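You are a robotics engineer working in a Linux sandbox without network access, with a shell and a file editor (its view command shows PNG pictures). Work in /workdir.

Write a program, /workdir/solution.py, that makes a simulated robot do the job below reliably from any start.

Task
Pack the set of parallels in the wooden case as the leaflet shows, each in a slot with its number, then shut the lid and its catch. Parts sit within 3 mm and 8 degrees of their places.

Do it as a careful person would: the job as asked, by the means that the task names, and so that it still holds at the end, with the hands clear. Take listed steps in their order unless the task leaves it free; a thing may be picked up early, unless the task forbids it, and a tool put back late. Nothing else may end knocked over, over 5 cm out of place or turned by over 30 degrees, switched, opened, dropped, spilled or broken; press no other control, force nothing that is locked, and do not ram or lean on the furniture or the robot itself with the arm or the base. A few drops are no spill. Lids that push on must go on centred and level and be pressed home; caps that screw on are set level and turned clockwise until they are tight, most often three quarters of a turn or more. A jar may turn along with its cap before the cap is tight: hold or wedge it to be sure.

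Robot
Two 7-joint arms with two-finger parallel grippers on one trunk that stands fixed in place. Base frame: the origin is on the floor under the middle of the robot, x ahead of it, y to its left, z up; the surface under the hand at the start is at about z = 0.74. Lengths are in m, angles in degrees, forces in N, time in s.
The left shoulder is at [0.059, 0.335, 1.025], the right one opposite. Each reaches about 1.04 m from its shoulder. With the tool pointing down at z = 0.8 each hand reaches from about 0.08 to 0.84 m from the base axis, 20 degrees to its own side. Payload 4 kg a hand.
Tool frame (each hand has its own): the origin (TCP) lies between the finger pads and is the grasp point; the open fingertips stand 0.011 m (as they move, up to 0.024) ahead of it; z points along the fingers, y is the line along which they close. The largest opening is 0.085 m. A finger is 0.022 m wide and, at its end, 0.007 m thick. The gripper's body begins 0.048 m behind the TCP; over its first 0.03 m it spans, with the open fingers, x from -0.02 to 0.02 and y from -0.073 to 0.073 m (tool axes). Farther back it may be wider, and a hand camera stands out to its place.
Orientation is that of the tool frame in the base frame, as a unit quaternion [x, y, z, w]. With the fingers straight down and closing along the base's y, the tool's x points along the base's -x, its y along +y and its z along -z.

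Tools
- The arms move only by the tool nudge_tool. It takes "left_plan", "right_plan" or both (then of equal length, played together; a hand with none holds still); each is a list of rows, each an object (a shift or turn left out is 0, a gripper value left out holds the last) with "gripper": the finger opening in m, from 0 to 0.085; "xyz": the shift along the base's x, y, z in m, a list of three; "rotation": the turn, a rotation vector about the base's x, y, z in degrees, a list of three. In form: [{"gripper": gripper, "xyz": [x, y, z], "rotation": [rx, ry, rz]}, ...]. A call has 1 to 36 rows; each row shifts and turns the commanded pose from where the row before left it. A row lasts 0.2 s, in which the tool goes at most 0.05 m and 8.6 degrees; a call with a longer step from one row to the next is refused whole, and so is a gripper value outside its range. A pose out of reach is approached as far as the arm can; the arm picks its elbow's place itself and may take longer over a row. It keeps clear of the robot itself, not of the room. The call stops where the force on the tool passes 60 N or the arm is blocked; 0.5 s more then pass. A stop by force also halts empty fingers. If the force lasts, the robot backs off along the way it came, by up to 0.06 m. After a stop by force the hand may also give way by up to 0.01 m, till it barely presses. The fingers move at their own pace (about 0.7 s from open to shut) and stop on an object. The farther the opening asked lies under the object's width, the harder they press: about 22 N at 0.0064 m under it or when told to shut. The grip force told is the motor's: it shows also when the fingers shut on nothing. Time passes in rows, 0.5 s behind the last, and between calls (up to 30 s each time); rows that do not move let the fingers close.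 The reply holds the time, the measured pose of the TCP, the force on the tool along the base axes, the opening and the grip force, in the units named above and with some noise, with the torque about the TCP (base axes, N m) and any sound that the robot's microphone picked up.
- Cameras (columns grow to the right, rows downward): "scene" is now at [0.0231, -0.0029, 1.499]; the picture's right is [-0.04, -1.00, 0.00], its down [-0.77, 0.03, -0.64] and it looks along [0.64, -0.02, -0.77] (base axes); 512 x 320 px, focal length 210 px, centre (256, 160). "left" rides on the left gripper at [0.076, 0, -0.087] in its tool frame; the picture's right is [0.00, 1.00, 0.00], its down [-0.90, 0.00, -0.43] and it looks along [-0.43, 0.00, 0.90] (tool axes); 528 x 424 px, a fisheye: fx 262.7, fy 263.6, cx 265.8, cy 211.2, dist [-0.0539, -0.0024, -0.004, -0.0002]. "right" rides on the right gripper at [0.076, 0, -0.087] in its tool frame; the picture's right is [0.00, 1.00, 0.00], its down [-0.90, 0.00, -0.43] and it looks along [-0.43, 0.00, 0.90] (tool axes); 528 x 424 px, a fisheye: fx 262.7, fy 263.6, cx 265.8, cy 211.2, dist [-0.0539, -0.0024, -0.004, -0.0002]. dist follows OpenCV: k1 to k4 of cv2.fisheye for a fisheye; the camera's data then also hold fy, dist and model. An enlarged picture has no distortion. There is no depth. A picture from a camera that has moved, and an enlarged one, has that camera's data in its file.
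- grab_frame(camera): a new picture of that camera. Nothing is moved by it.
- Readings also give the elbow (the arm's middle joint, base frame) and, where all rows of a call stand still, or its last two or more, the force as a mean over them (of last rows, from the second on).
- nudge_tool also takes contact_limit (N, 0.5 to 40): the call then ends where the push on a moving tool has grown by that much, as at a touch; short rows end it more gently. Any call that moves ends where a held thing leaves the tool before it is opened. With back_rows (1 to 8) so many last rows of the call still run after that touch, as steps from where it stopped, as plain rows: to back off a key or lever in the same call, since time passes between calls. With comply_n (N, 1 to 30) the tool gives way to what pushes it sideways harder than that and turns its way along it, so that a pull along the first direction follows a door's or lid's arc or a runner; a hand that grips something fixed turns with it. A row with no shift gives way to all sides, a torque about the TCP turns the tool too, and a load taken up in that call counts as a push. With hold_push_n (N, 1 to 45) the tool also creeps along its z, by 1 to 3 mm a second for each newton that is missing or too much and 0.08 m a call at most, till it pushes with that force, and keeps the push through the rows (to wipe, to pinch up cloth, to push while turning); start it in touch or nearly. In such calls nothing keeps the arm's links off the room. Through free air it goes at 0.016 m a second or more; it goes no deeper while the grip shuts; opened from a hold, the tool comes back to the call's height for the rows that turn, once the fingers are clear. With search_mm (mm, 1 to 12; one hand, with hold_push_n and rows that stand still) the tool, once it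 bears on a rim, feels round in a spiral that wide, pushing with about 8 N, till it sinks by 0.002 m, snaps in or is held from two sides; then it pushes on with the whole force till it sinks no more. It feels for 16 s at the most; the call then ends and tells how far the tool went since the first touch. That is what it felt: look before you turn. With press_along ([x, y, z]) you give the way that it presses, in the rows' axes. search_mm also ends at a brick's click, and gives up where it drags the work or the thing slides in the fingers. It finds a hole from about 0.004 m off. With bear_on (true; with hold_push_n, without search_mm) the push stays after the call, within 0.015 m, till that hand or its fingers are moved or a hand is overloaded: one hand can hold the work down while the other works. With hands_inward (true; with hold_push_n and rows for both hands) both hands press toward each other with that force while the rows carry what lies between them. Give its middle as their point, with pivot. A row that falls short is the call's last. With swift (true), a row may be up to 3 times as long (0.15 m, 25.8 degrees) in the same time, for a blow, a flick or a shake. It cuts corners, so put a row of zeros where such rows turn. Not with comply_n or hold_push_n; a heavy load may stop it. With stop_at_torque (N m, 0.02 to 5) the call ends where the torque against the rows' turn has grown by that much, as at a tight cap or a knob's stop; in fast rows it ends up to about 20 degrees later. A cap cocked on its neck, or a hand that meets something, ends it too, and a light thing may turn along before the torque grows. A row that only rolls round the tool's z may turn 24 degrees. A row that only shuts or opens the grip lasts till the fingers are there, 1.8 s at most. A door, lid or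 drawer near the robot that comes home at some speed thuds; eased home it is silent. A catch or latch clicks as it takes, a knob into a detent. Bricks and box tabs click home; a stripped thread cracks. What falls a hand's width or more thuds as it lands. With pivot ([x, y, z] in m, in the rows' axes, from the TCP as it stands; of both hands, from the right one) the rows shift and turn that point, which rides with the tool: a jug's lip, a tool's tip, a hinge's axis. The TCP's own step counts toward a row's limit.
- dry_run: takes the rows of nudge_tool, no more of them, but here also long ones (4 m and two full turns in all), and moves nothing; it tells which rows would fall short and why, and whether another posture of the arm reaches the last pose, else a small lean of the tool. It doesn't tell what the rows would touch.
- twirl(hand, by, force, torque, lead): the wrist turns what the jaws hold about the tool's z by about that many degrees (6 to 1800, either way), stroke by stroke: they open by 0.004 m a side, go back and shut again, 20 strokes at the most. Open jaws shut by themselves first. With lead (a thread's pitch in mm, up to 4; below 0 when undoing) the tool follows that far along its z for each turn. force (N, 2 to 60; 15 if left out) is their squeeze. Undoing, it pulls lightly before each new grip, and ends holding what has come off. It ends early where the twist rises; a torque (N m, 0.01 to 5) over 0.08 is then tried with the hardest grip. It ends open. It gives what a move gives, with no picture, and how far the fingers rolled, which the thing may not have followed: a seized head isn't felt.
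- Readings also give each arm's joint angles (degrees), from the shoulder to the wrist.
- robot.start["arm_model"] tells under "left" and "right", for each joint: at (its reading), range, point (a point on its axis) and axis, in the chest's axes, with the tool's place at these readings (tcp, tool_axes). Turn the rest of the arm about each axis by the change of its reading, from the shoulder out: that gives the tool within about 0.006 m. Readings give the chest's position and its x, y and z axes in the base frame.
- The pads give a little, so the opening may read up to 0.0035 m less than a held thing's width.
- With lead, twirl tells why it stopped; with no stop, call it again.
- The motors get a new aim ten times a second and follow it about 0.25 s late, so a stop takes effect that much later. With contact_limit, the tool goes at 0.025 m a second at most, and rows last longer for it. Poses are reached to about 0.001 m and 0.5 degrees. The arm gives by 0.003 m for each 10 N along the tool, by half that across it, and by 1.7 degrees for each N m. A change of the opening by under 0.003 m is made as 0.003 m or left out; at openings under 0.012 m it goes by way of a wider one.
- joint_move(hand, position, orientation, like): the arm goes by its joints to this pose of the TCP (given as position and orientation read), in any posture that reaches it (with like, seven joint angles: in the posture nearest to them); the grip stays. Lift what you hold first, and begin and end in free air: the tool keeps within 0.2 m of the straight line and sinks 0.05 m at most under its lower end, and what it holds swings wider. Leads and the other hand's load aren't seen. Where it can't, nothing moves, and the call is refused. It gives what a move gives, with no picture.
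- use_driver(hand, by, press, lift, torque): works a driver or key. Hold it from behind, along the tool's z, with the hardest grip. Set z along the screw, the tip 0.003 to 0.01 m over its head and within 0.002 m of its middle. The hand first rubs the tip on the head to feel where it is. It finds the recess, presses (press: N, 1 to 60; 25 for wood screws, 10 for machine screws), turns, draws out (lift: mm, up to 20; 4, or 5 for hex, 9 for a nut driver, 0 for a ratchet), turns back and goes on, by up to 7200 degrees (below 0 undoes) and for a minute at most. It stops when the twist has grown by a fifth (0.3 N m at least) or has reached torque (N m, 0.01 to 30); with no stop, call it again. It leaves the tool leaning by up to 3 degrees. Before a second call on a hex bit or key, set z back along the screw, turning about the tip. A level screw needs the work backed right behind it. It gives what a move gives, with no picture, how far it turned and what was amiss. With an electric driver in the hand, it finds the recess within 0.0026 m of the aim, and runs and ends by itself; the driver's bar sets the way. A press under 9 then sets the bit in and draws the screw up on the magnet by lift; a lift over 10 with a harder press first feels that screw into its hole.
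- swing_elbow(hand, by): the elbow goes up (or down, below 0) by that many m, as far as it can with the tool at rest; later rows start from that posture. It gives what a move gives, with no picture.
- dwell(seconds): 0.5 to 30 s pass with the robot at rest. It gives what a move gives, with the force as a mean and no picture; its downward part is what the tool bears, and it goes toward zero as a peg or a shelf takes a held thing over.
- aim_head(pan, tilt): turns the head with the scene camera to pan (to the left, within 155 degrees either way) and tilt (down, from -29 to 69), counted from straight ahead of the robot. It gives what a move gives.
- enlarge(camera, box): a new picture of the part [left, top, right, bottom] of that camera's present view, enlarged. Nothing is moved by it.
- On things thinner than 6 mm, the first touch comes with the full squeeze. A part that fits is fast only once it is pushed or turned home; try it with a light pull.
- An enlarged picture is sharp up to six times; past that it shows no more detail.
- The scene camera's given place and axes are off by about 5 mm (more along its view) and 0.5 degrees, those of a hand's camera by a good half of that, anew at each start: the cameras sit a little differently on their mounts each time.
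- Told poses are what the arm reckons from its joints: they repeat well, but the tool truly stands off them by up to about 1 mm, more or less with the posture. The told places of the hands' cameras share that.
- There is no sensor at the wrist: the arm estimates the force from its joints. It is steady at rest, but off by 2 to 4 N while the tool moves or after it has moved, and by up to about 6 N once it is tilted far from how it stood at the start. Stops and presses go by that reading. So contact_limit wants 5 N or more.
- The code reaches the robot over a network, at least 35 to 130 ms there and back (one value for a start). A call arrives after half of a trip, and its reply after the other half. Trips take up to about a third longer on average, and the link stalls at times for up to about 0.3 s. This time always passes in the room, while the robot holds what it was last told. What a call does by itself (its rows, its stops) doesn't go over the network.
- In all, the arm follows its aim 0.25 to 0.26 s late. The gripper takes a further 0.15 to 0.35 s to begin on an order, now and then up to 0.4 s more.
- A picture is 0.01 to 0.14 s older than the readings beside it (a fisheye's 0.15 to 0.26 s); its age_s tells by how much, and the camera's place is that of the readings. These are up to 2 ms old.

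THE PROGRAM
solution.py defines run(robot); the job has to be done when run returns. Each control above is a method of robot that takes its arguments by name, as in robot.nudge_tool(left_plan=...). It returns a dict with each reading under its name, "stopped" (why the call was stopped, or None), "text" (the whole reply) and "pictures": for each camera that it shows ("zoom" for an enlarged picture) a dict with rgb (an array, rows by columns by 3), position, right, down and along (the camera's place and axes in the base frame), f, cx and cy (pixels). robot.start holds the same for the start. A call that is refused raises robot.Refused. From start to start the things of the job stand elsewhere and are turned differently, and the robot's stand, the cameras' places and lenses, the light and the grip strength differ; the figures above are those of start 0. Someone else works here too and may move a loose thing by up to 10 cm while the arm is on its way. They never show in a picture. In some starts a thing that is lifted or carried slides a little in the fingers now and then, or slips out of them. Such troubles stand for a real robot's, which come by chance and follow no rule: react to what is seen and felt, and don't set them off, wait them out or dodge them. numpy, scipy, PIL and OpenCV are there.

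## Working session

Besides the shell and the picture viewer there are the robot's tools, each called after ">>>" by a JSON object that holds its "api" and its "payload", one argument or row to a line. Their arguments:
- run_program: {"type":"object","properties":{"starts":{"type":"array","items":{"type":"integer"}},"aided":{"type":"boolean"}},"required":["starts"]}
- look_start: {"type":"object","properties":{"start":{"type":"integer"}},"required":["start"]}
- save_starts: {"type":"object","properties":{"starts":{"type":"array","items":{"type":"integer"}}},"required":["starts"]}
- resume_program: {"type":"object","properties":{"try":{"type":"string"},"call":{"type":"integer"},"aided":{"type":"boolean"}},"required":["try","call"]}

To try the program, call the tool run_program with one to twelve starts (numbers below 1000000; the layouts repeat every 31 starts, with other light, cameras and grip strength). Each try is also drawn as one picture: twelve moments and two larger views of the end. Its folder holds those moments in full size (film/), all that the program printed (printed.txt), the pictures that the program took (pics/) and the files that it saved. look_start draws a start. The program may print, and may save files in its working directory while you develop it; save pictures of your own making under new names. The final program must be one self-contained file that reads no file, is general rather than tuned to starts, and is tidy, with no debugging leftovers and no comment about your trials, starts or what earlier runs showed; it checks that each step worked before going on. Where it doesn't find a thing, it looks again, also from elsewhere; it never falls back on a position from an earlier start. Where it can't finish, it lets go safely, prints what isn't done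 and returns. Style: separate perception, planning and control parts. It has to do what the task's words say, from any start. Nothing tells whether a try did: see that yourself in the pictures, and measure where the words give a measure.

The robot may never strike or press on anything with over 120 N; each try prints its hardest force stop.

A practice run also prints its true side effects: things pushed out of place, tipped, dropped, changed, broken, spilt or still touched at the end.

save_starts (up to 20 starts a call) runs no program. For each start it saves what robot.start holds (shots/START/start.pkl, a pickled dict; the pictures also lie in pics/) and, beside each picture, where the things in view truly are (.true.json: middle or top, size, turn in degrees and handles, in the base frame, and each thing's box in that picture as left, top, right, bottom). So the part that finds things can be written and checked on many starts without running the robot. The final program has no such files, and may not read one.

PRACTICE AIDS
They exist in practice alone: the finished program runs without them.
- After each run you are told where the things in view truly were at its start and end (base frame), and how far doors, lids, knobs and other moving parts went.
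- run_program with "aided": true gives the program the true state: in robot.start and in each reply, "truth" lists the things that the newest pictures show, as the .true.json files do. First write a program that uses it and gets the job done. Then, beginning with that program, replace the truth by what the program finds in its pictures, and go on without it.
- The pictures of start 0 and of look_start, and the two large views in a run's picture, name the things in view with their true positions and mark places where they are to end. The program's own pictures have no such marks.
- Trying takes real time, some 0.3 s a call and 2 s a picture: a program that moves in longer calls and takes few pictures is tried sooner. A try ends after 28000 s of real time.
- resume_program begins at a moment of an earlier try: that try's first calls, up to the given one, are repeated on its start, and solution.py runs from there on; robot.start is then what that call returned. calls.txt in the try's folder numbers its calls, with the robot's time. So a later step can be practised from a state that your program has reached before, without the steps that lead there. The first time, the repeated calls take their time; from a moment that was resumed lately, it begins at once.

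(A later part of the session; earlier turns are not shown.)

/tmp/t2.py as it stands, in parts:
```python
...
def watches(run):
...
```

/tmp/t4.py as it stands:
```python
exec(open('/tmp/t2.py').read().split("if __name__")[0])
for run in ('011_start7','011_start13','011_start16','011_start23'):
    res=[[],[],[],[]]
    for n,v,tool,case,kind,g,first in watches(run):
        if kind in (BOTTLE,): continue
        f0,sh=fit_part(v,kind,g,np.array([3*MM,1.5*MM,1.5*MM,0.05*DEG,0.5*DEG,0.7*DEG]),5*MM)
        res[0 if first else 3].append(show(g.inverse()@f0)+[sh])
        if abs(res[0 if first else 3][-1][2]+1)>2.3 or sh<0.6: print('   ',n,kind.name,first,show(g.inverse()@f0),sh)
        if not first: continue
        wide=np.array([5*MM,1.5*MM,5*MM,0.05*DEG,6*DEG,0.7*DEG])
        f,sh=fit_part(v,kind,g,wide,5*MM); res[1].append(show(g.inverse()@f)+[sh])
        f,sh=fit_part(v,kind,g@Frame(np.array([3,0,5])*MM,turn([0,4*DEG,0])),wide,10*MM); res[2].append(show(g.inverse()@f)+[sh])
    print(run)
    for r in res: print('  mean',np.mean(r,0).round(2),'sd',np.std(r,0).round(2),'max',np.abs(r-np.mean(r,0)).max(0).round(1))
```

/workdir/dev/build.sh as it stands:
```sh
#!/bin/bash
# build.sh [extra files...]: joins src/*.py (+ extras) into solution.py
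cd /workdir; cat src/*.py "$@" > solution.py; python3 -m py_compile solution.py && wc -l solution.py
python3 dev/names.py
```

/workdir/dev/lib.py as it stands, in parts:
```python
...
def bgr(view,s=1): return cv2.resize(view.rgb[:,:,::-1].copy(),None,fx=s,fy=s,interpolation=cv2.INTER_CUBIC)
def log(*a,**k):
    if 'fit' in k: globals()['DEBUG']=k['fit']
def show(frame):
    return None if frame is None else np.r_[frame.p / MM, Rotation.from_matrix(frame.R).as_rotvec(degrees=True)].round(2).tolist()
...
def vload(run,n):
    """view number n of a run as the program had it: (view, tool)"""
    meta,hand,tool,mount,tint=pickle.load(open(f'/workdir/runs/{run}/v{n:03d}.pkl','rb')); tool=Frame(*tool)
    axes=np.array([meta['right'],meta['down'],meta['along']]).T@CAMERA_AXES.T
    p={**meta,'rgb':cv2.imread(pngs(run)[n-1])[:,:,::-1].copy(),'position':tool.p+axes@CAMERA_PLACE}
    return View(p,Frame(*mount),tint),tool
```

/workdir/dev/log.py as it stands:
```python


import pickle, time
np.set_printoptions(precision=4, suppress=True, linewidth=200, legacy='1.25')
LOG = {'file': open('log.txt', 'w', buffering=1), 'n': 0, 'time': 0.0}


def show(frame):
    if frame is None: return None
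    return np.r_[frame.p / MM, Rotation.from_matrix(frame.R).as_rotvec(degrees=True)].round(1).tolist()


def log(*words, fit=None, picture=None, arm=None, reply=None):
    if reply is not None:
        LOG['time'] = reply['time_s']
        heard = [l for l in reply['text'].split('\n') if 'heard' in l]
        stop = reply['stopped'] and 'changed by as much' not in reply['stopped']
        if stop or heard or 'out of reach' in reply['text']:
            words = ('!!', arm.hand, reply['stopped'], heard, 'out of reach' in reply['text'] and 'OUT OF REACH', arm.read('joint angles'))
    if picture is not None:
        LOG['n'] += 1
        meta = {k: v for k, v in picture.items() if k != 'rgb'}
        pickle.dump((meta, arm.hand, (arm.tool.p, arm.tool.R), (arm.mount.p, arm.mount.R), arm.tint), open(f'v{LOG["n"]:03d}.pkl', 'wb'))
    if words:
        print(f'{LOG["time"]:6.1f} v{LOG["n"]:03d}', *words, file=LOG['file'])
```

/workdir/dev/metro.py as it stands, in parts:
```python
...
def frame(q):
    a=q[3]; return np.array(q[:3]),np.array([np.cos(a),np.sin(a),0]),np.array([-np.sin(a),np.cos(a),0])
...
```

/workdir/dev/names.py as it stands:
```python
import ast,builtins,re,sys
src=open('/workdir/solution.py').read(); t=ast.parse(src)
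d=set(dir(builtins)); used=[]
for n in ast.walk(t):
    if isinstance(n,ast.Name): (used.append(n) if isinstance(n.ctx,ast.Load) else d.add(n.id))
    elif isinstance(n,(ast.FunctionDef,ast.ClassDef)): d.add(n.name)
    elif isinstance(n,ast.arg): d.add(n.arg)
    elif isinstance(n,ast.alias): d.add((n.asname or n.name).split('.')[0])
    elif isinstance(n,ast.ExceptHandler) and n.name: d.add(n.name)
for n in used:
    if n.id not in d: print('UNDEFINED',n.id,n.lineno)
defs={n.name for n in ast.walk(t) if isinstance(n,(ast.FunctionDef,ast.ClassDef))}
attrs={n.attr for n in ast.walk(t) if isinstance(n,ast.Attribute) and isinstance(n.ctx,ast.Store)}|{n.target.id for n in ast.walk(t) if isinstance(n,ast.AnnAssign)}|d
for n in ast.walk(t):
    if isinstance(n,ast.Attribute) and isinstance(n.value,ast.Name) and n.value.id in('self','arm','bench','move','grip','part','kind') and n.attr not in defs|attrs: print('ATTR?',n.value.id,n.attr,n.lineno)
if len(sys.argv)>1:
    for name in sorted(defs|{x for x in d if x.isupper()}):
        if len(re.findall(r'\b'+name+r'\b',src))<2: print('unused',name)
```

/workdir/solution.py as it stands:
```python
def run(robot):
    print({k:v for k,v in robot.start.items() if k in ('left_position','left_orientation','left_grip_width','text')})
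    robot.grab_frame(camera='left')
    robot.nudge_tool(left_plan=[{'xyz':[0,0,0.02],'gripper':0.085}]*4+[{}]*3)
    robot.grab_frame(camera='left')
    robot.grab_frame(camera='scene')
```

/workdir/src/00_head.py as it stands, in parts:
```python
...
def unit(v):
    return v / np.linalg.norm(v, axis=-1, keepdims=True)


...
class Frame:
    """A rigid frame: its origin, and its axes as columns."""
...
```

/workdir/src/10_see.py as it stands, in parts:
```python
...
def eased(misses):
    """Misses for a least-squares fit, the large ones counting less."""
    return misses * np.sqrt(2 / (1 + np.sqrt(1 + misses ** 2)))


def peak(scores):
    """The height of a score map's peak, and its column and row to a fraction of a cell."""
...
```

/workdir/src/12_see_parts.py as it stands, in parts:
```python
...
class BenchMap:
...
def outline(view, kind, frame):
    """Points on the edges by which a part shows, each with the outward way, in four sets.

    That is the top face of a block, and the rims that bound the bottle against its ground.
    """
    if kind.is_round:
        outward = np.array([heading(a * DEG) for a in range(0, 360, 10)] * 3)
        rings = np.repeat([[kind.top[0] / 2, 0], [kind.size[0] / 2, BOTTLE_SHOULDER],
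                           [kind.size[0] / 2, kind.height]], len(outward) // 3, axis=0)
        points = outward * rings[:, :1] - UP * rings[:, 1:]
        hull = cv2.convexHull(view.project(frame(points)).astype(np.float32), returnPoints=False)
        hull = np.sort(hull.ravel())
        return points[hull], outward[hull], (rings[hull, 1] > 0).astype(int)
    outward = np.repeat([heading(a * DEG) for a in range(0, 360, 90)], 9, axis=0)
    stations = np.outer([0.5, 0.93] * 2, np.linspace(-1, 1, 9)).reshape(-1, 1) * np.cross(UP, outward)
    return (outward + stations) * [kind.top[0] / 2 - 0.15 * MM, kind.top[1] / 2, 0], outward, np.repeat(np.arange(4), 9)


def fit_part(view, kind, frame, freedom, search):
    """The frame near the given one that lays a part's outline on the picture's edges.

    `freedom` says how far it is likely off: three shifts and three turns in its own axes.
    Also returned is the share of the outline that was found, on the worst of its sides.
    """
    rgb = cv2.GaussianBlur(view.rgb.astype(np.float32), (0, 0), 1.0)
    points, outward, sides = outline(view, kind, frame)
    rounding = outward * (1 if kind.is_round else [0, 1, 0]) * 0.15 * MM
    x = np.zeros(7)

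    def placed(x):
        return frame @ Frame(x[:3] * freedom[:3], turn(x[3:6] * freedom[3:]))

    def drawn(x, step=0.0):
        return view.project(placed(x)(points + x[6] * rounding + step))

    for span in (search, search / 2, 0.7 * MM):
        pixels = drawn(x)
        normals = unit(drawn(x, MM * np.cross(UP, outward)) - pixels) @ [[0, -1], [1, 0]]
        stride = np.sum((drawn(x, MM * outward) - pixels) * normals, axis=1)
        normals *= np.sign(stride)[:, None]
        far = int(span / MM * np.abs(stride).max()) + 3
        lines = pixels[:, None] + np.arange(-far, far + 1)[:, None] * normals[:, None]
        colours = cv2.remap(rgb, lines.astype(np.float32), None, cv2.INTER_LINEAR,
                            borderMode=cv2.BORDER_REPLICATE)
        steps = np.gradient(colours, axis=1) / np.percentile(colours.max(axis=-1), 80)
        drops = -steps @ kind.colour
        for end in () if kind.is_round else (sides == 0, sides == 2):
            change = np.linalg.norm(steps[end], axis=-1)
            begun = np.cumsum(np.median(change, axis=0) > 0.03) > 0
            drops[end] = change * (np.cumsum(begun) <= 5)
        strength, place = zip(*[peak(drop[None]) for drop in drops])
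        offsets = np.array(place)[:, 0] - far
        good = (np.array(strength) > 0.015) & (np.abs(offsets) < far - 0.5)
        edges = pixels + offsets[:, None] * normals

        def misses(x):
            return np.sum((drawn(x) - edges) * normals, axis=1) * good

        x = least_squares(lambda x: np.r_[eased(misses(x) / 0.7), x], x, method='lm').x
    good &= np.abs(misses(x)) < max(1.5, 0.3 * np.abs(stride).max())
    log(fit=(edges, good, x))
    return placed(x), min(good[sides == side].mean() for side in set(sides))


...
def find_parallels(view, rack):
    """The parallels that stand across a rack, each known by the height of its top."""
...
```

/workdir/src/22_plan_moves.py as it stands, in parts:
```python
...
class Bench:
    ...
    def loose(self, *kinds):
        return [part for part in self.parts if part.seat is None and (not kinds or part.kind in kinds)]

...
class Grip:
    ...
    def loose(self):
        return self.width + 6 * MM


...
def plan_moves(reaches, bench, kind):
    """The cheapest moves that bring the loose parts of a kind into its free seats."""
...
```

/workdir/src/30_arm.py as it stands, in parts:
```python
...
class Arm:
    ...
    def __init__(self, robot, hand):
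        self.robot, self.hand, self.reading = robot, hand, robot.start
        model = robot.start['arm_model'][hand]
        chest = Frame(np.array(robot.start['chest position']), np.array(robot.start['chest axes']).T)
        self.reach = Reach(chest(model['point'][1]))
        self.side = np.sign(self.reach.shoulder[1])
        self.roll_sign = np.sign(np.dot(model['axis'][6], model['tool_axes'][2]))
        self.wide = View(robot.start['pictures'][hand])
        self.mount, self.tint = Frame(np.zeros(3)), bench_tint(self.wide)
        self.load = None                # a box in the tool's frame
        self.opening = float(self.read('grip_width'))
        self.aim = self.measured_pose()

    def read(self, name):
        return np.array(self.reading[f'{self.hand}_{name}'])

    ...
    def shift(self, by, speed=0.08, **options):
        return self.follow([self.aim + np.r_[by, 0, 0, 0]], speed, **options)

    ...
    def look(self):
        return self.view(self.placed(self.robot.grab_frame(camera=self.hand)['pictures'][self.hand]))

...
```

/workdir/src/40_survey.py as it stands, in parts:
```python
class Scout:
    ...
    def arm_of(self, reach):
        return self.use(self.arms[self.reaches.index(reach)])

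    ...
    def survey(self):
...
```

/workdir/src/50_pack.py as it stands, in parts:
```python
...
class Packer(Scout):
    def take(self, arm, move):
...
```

```bash
cd /workdir; cat > /tmp/t5.py <<'E'
exec(open('/tmp/t2.py').read().split("if __name__")[0])
ims=[]
for run,ns in (('011_start7',[69]),('011_start13',[32]),('011_start16',[69]),('011_start23',[40,52])):
    for n,v,tool,case,kind,g,first in watches(run):
        if n not in ns: continue
        f0,sh=fit_part(v,kind,g,np.array([3*MM,1.5*MM,1.5*MM,0.05*DEG,0.5*DEG,0.7*DEG]),5*MM)
        im=bgr(v,1.6)
        for e,ok in zip(*DEBUG[:2]): cv2.circle(im,tuple(((e+.5)*1.6).astype(int)),2,(0,255,0) if ok else (0,0,255),-1)
        c=int(np.clip(DEBUG[0][:,0].mean()*1.6,120,im.shape[1]-120)); ims.append(im[:,c-120:c+120])
cv2.imwrite('pics/a.png',np.hstack(ims))
E
python3 /tmp/t5.py; grep -A8 "v030 TAKE" runs/011_start13/log.txt;  grep -A11 "v066 TAKE" runs/011_start16/log.txt
```

```text
 231.7 v030 TAKE 42 mm parallel right [0.1, 0.3, -0.6, -0.0, -0.1, 0.1] cost 1.27
 235.4 v030  grip 0.0041 [-2.8 -0.6  0.4] [0.1, -0.7, -0.6, -0.2, -0.1, -0.0]
 245.3 v031  door 0.0041
 248.0 v032  watch [-0.3, -0.4, -0.1, 0.0, 0.0, 0.3] [2.0, -0.0, -3.3, -0.0, -0.3, 0.0] 0.86
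 249.4 v032   stage 0 True [0.4, -0.5, 0.6, -0.0, 0.2, 0.1] [-1.6 -0.5 -0.9]
 250.8 v032   stage 1 True [-0.6, 0.1, 0.1, -0.0, 0.2, 0.1] [-0.6 -0.6 -1.9]
 252.3 v032   stage 2 True [0.8, -0.3, 0.5, -0.2, -0.3, -0.1] [-2.2 -0.2 -0.9]
 253.8 v032   stage 3 True [-0.2, -0.6, 0.3, 0.3, 0.1, -0.2] [ 0.6 -1.4 -0.7]
 255.4 v032  seat True [0.8, -0.0, 1.0, 0.2, 0.2, 0.2] [-0.4 -2.9  6.9]
 506.4 v066 TAKE 22 mm parallel right [0.5, 0.4, -0.5, -0.0, -0.1, 0.0] cost 1.57
 510.1 v066  grip 0.004 [-0.9  1.3  0.5] [0.1, 0.4, -0.4, 0.0, 0.0, -0.1]
 515.4 v067  door 0.004
 518.0 v068  watch [-0.0, -0.0, 0.1, 0.0, 0.0, -0.0] [6.0, -0.0, 8.7, 0.0, 1.2, 0.3] 1.0
 520.0 v068   stage 0 True [0.2, -0.2, 1.7, 0.1, 0.5, -0.1] [0.1 0.7 2.1]
 521.4 v068   stage 1 True [0.1, -0.3, 5.6, 0.4, -0.1, 0.1] [-0.8  0.8  8.8]
 522.8 v068   stage 2 False [-3.0, 0.3, 5.4, -0.4, -0.2, 0.0] [-2.4  0.8  0.7]
 524.3 v068   stage 3 False [-0.7, 0.6, 8.1, 0.1, 1.5, 0.3] [-1.9  1.4  2. ]
 525.7 v068  seat False [0.1, 0.6, 13.1, -0.0, 0.2, 0.0] [-1.9  1.2  1. ]
 528.8 v069  watch [-0.2, -0.5, 0.1, 0.0, 0.0, 0.2] [-4.5, 0.2, 0.2, -0.0, -0.0, 0.1] 0.0
 528.8 v069  lies [-4.4, 0.5, 0.1, -0.0, -0.0, -0.1] 528.8
 537.5 v070 TAKE 22 mm parallel left [0.5, 0.4, -0.4, 0.0, -0.1, -0.1] cost 1.5
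```

View /workdir/pics/a.png

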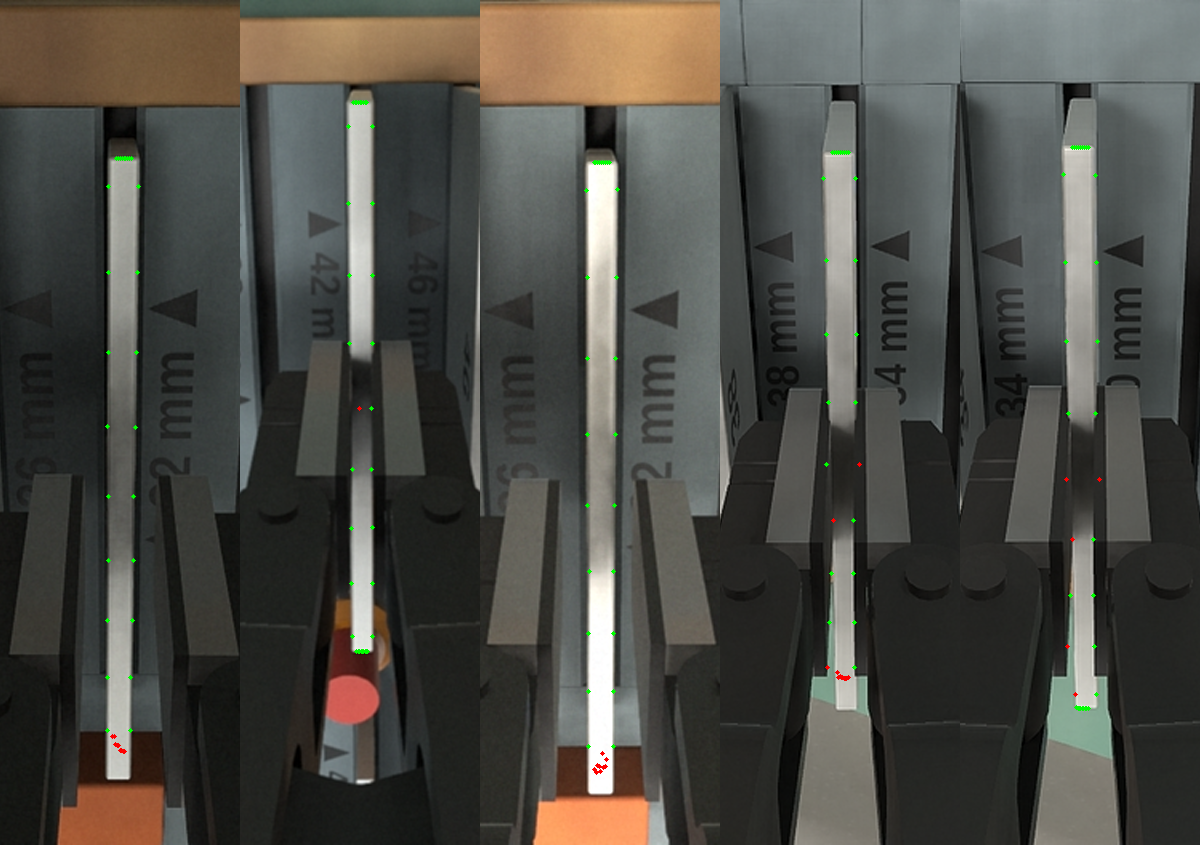

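```bash
cd /workdir; python3 - <<'E'
p='src/12_see_parts.py'; s=open(p).read()
s=s.replace("    for span in (search, search / 2, 0.7 * MM):\n","    ends = [] if kind.is_round else [sides == 0, sides == 2]\n    for attempt, span in enumerate((min(search, 5 * MM), search, 1.5 * MM, 0.7 * MM)):\n")
s=s.replace("for end in () if kind.is_round else (sides == 0, sides == 2):","for end in ends:")
s=s.replace("drops[end] = change * (np.cumsum(begun) <= 5)","drops[end] = change * (np.cumsum(begun) <= 5) * (attempt > 0)")
open(p,'w').write(s)
E
python3 /tmp/t4.py | grep -v mean
cat > /tmp/t6.py <<'E'
exec(open('/workdir/dev/lib.py').read())
import re
for run in ('011_start7','011_start13','011_start16','011_start23','011_start0','011_start12'):
    L=open(f'/workdir/runs/{run}/log.txt').read().split('\n')
    lay=[l for l in L if 'LAY' in l][0]
    racks=[np.array(list(map(float,m.split(',')))) for m in re.findall(r'array\(\[([^\]]*0\.755 *)\]\)',lay)][:2]
    for l in L:
        if 'RACK' in l:
            v,tool=vload(run,int(l.split()[1][1:]))
            r=min(racks,key=lambda r:np.linalg.norm(r-tool.p))
            ps=find_parallels(v,Frame(r)); print(run,sorted(p.kind.name[:2] for p in ps))
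E
python3 /tmp/t6.py
```

```text
    69 22 mm parallel False [-2.56, 1.03, -0.01, 0.0, -0.01, -0.27] 0.0
011_start7
    32 42 mm parallel True [-0.51, -0.18, -5.18, -0.0, -0.52, -0.27] 0.8888888888888888
011_start13
    16 oilstone True [-0.4, -0.03, -0.53, -0.0, 0.05, 0.04] 0.5555555555555556
    69 22 mm parallel False [-4.26, 0.17, 0.15, -0.0, 0.02, -0.02] 0.0
011_start16
    21 46 mm parallel False [0.82, 0.48, -0.75, 0.0, -0.09, 0.4] 0.5555555555555556
    36 38 mm parallel True [0.29, 0.3, -0.74, -0.0, -0.12, 0.0] 0.5555555555555556
    52 30 mm parallel True [0.18, -0.52, -1.49, -0.0, -0.24, -0.28] 0.5555555555555556
011_start23
011_start7 ['18', '26', '42']
011_start7 ['22', '34', '38', '46']
011_start13 ['22', '34', '38', '46']
011_start13 ['26', '38', '42']
011_start16 ['22', '34', '38', '46']
011_start16 ['26', '38', '42', '46']
011_start23 ['22', '34', '38', '46']
011_start23 ['26', '38', '42']
011_start0 ['22', '34', '38', '46']
011_start0 ['26', '38', '42']
011_start12 ['22', '34', '38', '42', '46']
011_start12 ['26', '38', '42']
```

```bash
cd /workdir; cat > /tmp/t7.py <<'E'
exec(open('/workdir/dev/lib.py').read())
v,tool=vload('011_start7',8)
im=bgr(v,2); of=fit_part
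def fit_part(*a):
    r=of(*a); print(show(r[0]),r[1])
    for e,ok in zip(*DEBUG[:2]): cv2.circle(im,tuple(((e+.5)*2).astype(int)),2,(0,255,0) if ok else (0,0,255),-1)
    return r
find_parallels(v,Frame(np.array([0.5983,-0.2473,0.755])))
cv2.imwrite('pics/a.png',im)
E
python3 /tmp/t7.py
```

```text
[649.6, -241.47, 767.68, 0.0, -0.0, 89.8] 0.2222222222222222
[508.64, -250.32, 748.28, 0.0, 0.0, 89.77] 0.5555555555555556
[713.66, -257.47, 772.73, -0.0, 0.0, 89.87] 0.0
[614.19, -245.15, 772.17, -0.0, 0.0, 89.8] 1.0
[702.38, -245.72, 724.22, -0.01, -0.0, 89.81] 0.1111111111111111
[550.26, -244.95, 764.45, -0.0, 0.0, 89.76] 1.0
[582.25, -245.04, 788.31, 0.0, -0.0, 89.83] 1.0
[464.61, -243.74, 721.45, 0.0, 0.0, 89.76] 0.1111111111111111
```

View /workdir/pics/a.png

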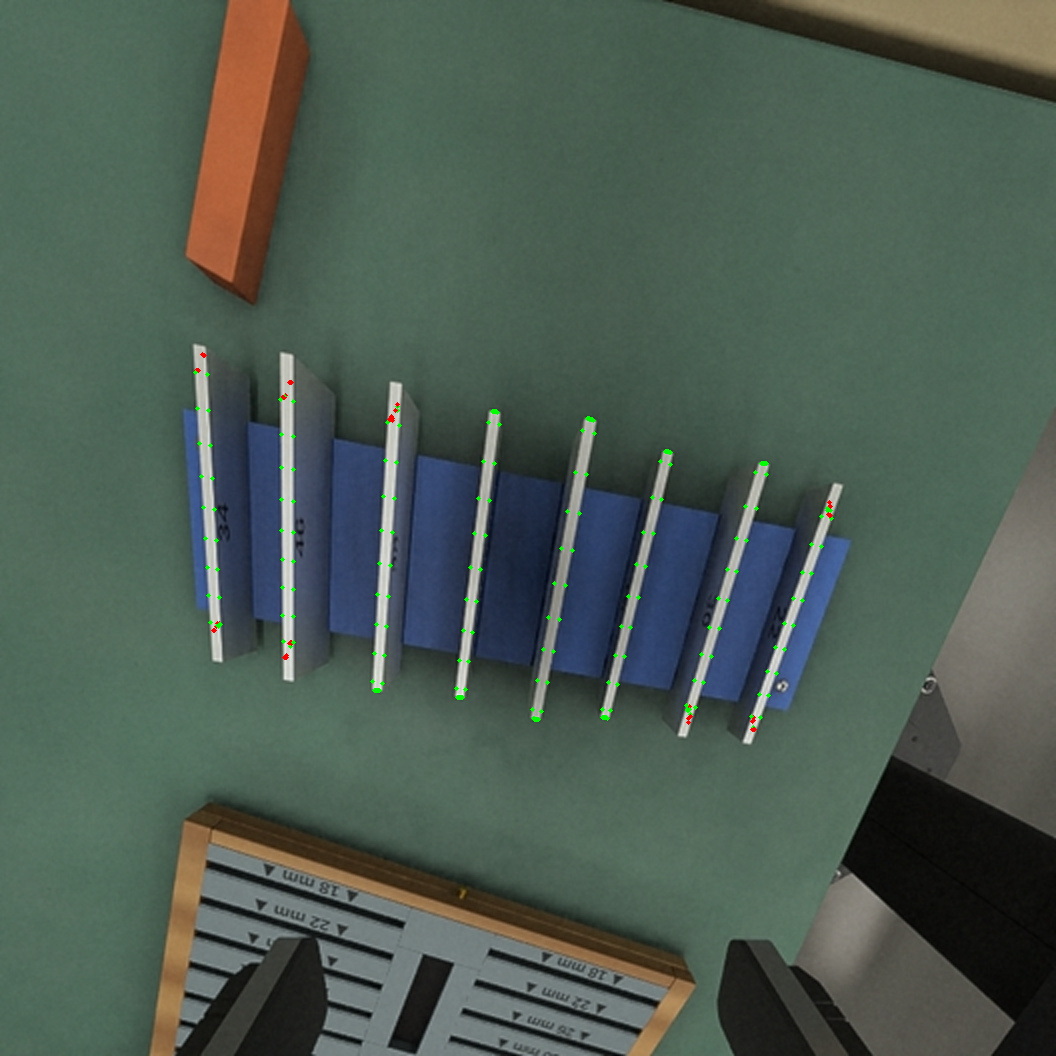

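```bash
cd /workdir; python3 - <<'E'
p='src/12_see_parts.py'; s=open(p).read()
old=s[s.index("    ends = [] if kind.is_round"):s.index("    good &= np.abs(misses(x))")]
new='''    ends = [] if kind.is_round else [sides == 0, sides == 2]
    for attempt, span in enumerate((min(search, 5 * MM), search, 1.5 * MM, 0.7 * MM)):
        pixels = drawn(x)
        normals = unit(drawn(x, MM * np.cross(UP, outward)) - pixels) @ [[0, -1], [1, 0]]
        strides = drawn(x, MM * outward) - pixels
        far = int(span / MM * np.linalg.norm(strides, axis=1).max()) + 3
        lines = pixels[:, None] + np.arange(-far, far + 1)[:, None] * unit(strides)[:, None]
        colours = cv2.remap(rgb, lines.astype(np.float32), None, cv2.INTER_LINEAR,
                            borderMode=cv2.BORDER_REPLICATE)
        steps = np.gradient(colours, axis=1) / np.percentile(colours.max(axis=-1), 80)
        drops = -steps @ kind.colour
        for end in ends:
            drops[end] = first_change(steps[end]) if attempt else np.eye(2 * far + 1)[far]
        strength, place = zip(*[peak(drop[None]) for drop in drops])
        offsets = np.array(place)[:, 0] - far
        good = (np.array(strength) > 0.015) & (np.abs(offsets) < far - 0.5)
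        edges = pixels + offsets[:, None] * unit(strides)

        def misses(x):
            return np.sum((drawn(x) - edges) * normals, axis=1) * good

        x = least_squares(lambda x: np.r_[eased(misses(x) / 0.7), x], x, method='lm').x
'''
s=s.replace(old,new).replace("max(1.5, 0.3 * np.abs(stride).max())","max(1.5, 0.3 * np.linalg.norm(strides, axis=1).max())")
s=s.replace('''def fit_part(view''','''def first_change(steps):
    """The colour steps along some parallel lines, with all that follows the first edge left out."""
    change = np.linalg.norm(steps, axis=-1)
    begun = np.cumsum(np.median(change, axis=0) > 0.03) > 0
    return change * (np.cumsum(begun) <= 5)


def fit_part(view''')
s=s.replace("np.outer([0.5, 0.93] * 2","np.outer([0.35, 0.93] * 2")
open(p,'w').write(s)
E
python3 /tmp/t6.py | awk '{print $1, NF-1}' | tr '\n' ';'; python3 /tmp/t4.py | grep -v mean
```

```text
011_start7 8;011_start7 8;011_start13 8;011_start13 8;011_start16 8;011_start16 8;011_start23 8;011_start23 8;011_start0 8;011_start0 8;011_start12 8;011_start12 8;    69 22 mm parallel False [-2.56, 1.03, -0.01, 0.0, -0.01, -0.26] 0.0
011_start7
    32 42 mm parallel True [-0.51, -0.18, -5.18, -0.0, -0.52, -0.27] 0.8888888888888888
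011_start13
    69 22 mm parallel False [-4.26, 0.17, 0.15, -0.0, 0.02, -0.02] 0.0
011_start16
    21 46 mm parallel False [0.81, 0.48, -0.76, 0.0, -0.09, 0.4] 0.5555555555555556
    36 38 mm parallel True [0.28, 0.3, -0.74, 0.0, -0.12, 0.0] 0.5555555555555556
    52 30 mm parallel True [0.11, -0.52, -1.53, -0.0, -0.24, -0.28] 0.5555555555555556
011_start23
```

```bash
cd /workdir; cat > dev/exp4.py <<'E'
def run(robot):
    job = Packer(robot)
    try:
        job.survey()
        for kind in (BOTTLE, STONE, *PARALLELS.values()):
            while job.bench.loose(kind):
                moves = plan_moves(job.reaches, job.bench, kind)
                if not moves:
                    log('SKIP', kind.name, [p.frame.p for p in job.bench.loose(kind)]); break
                move = max(moves, key=lambda move: job.arms[job.reaches.index(move.reach)] is job.busy)
                arm = job.busy = job.arm_of(move.reach)
                try:
                    job.put(arm, move, job.take(arm, move))
                except Trouble as e:
                    log('TROUBLE', e, arm.tool.p, arm.read('grip_width'))
                    arm.look()
                    if 'case' in str(e): raise
                    arm.load = None
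                    arm.shift(50 * MM * UP, opening=0.03, rest=4)
                    arm.look()
                    job.bench.parts.remove(move.part)
    except Trouble as e:
        print('TROUBLE', e); log('TROUBLE', e)
E
dev/build.sh dev/log.py dev/exp4.py
```

```text
1363 solution.py
ATTR? arm shape 699
```

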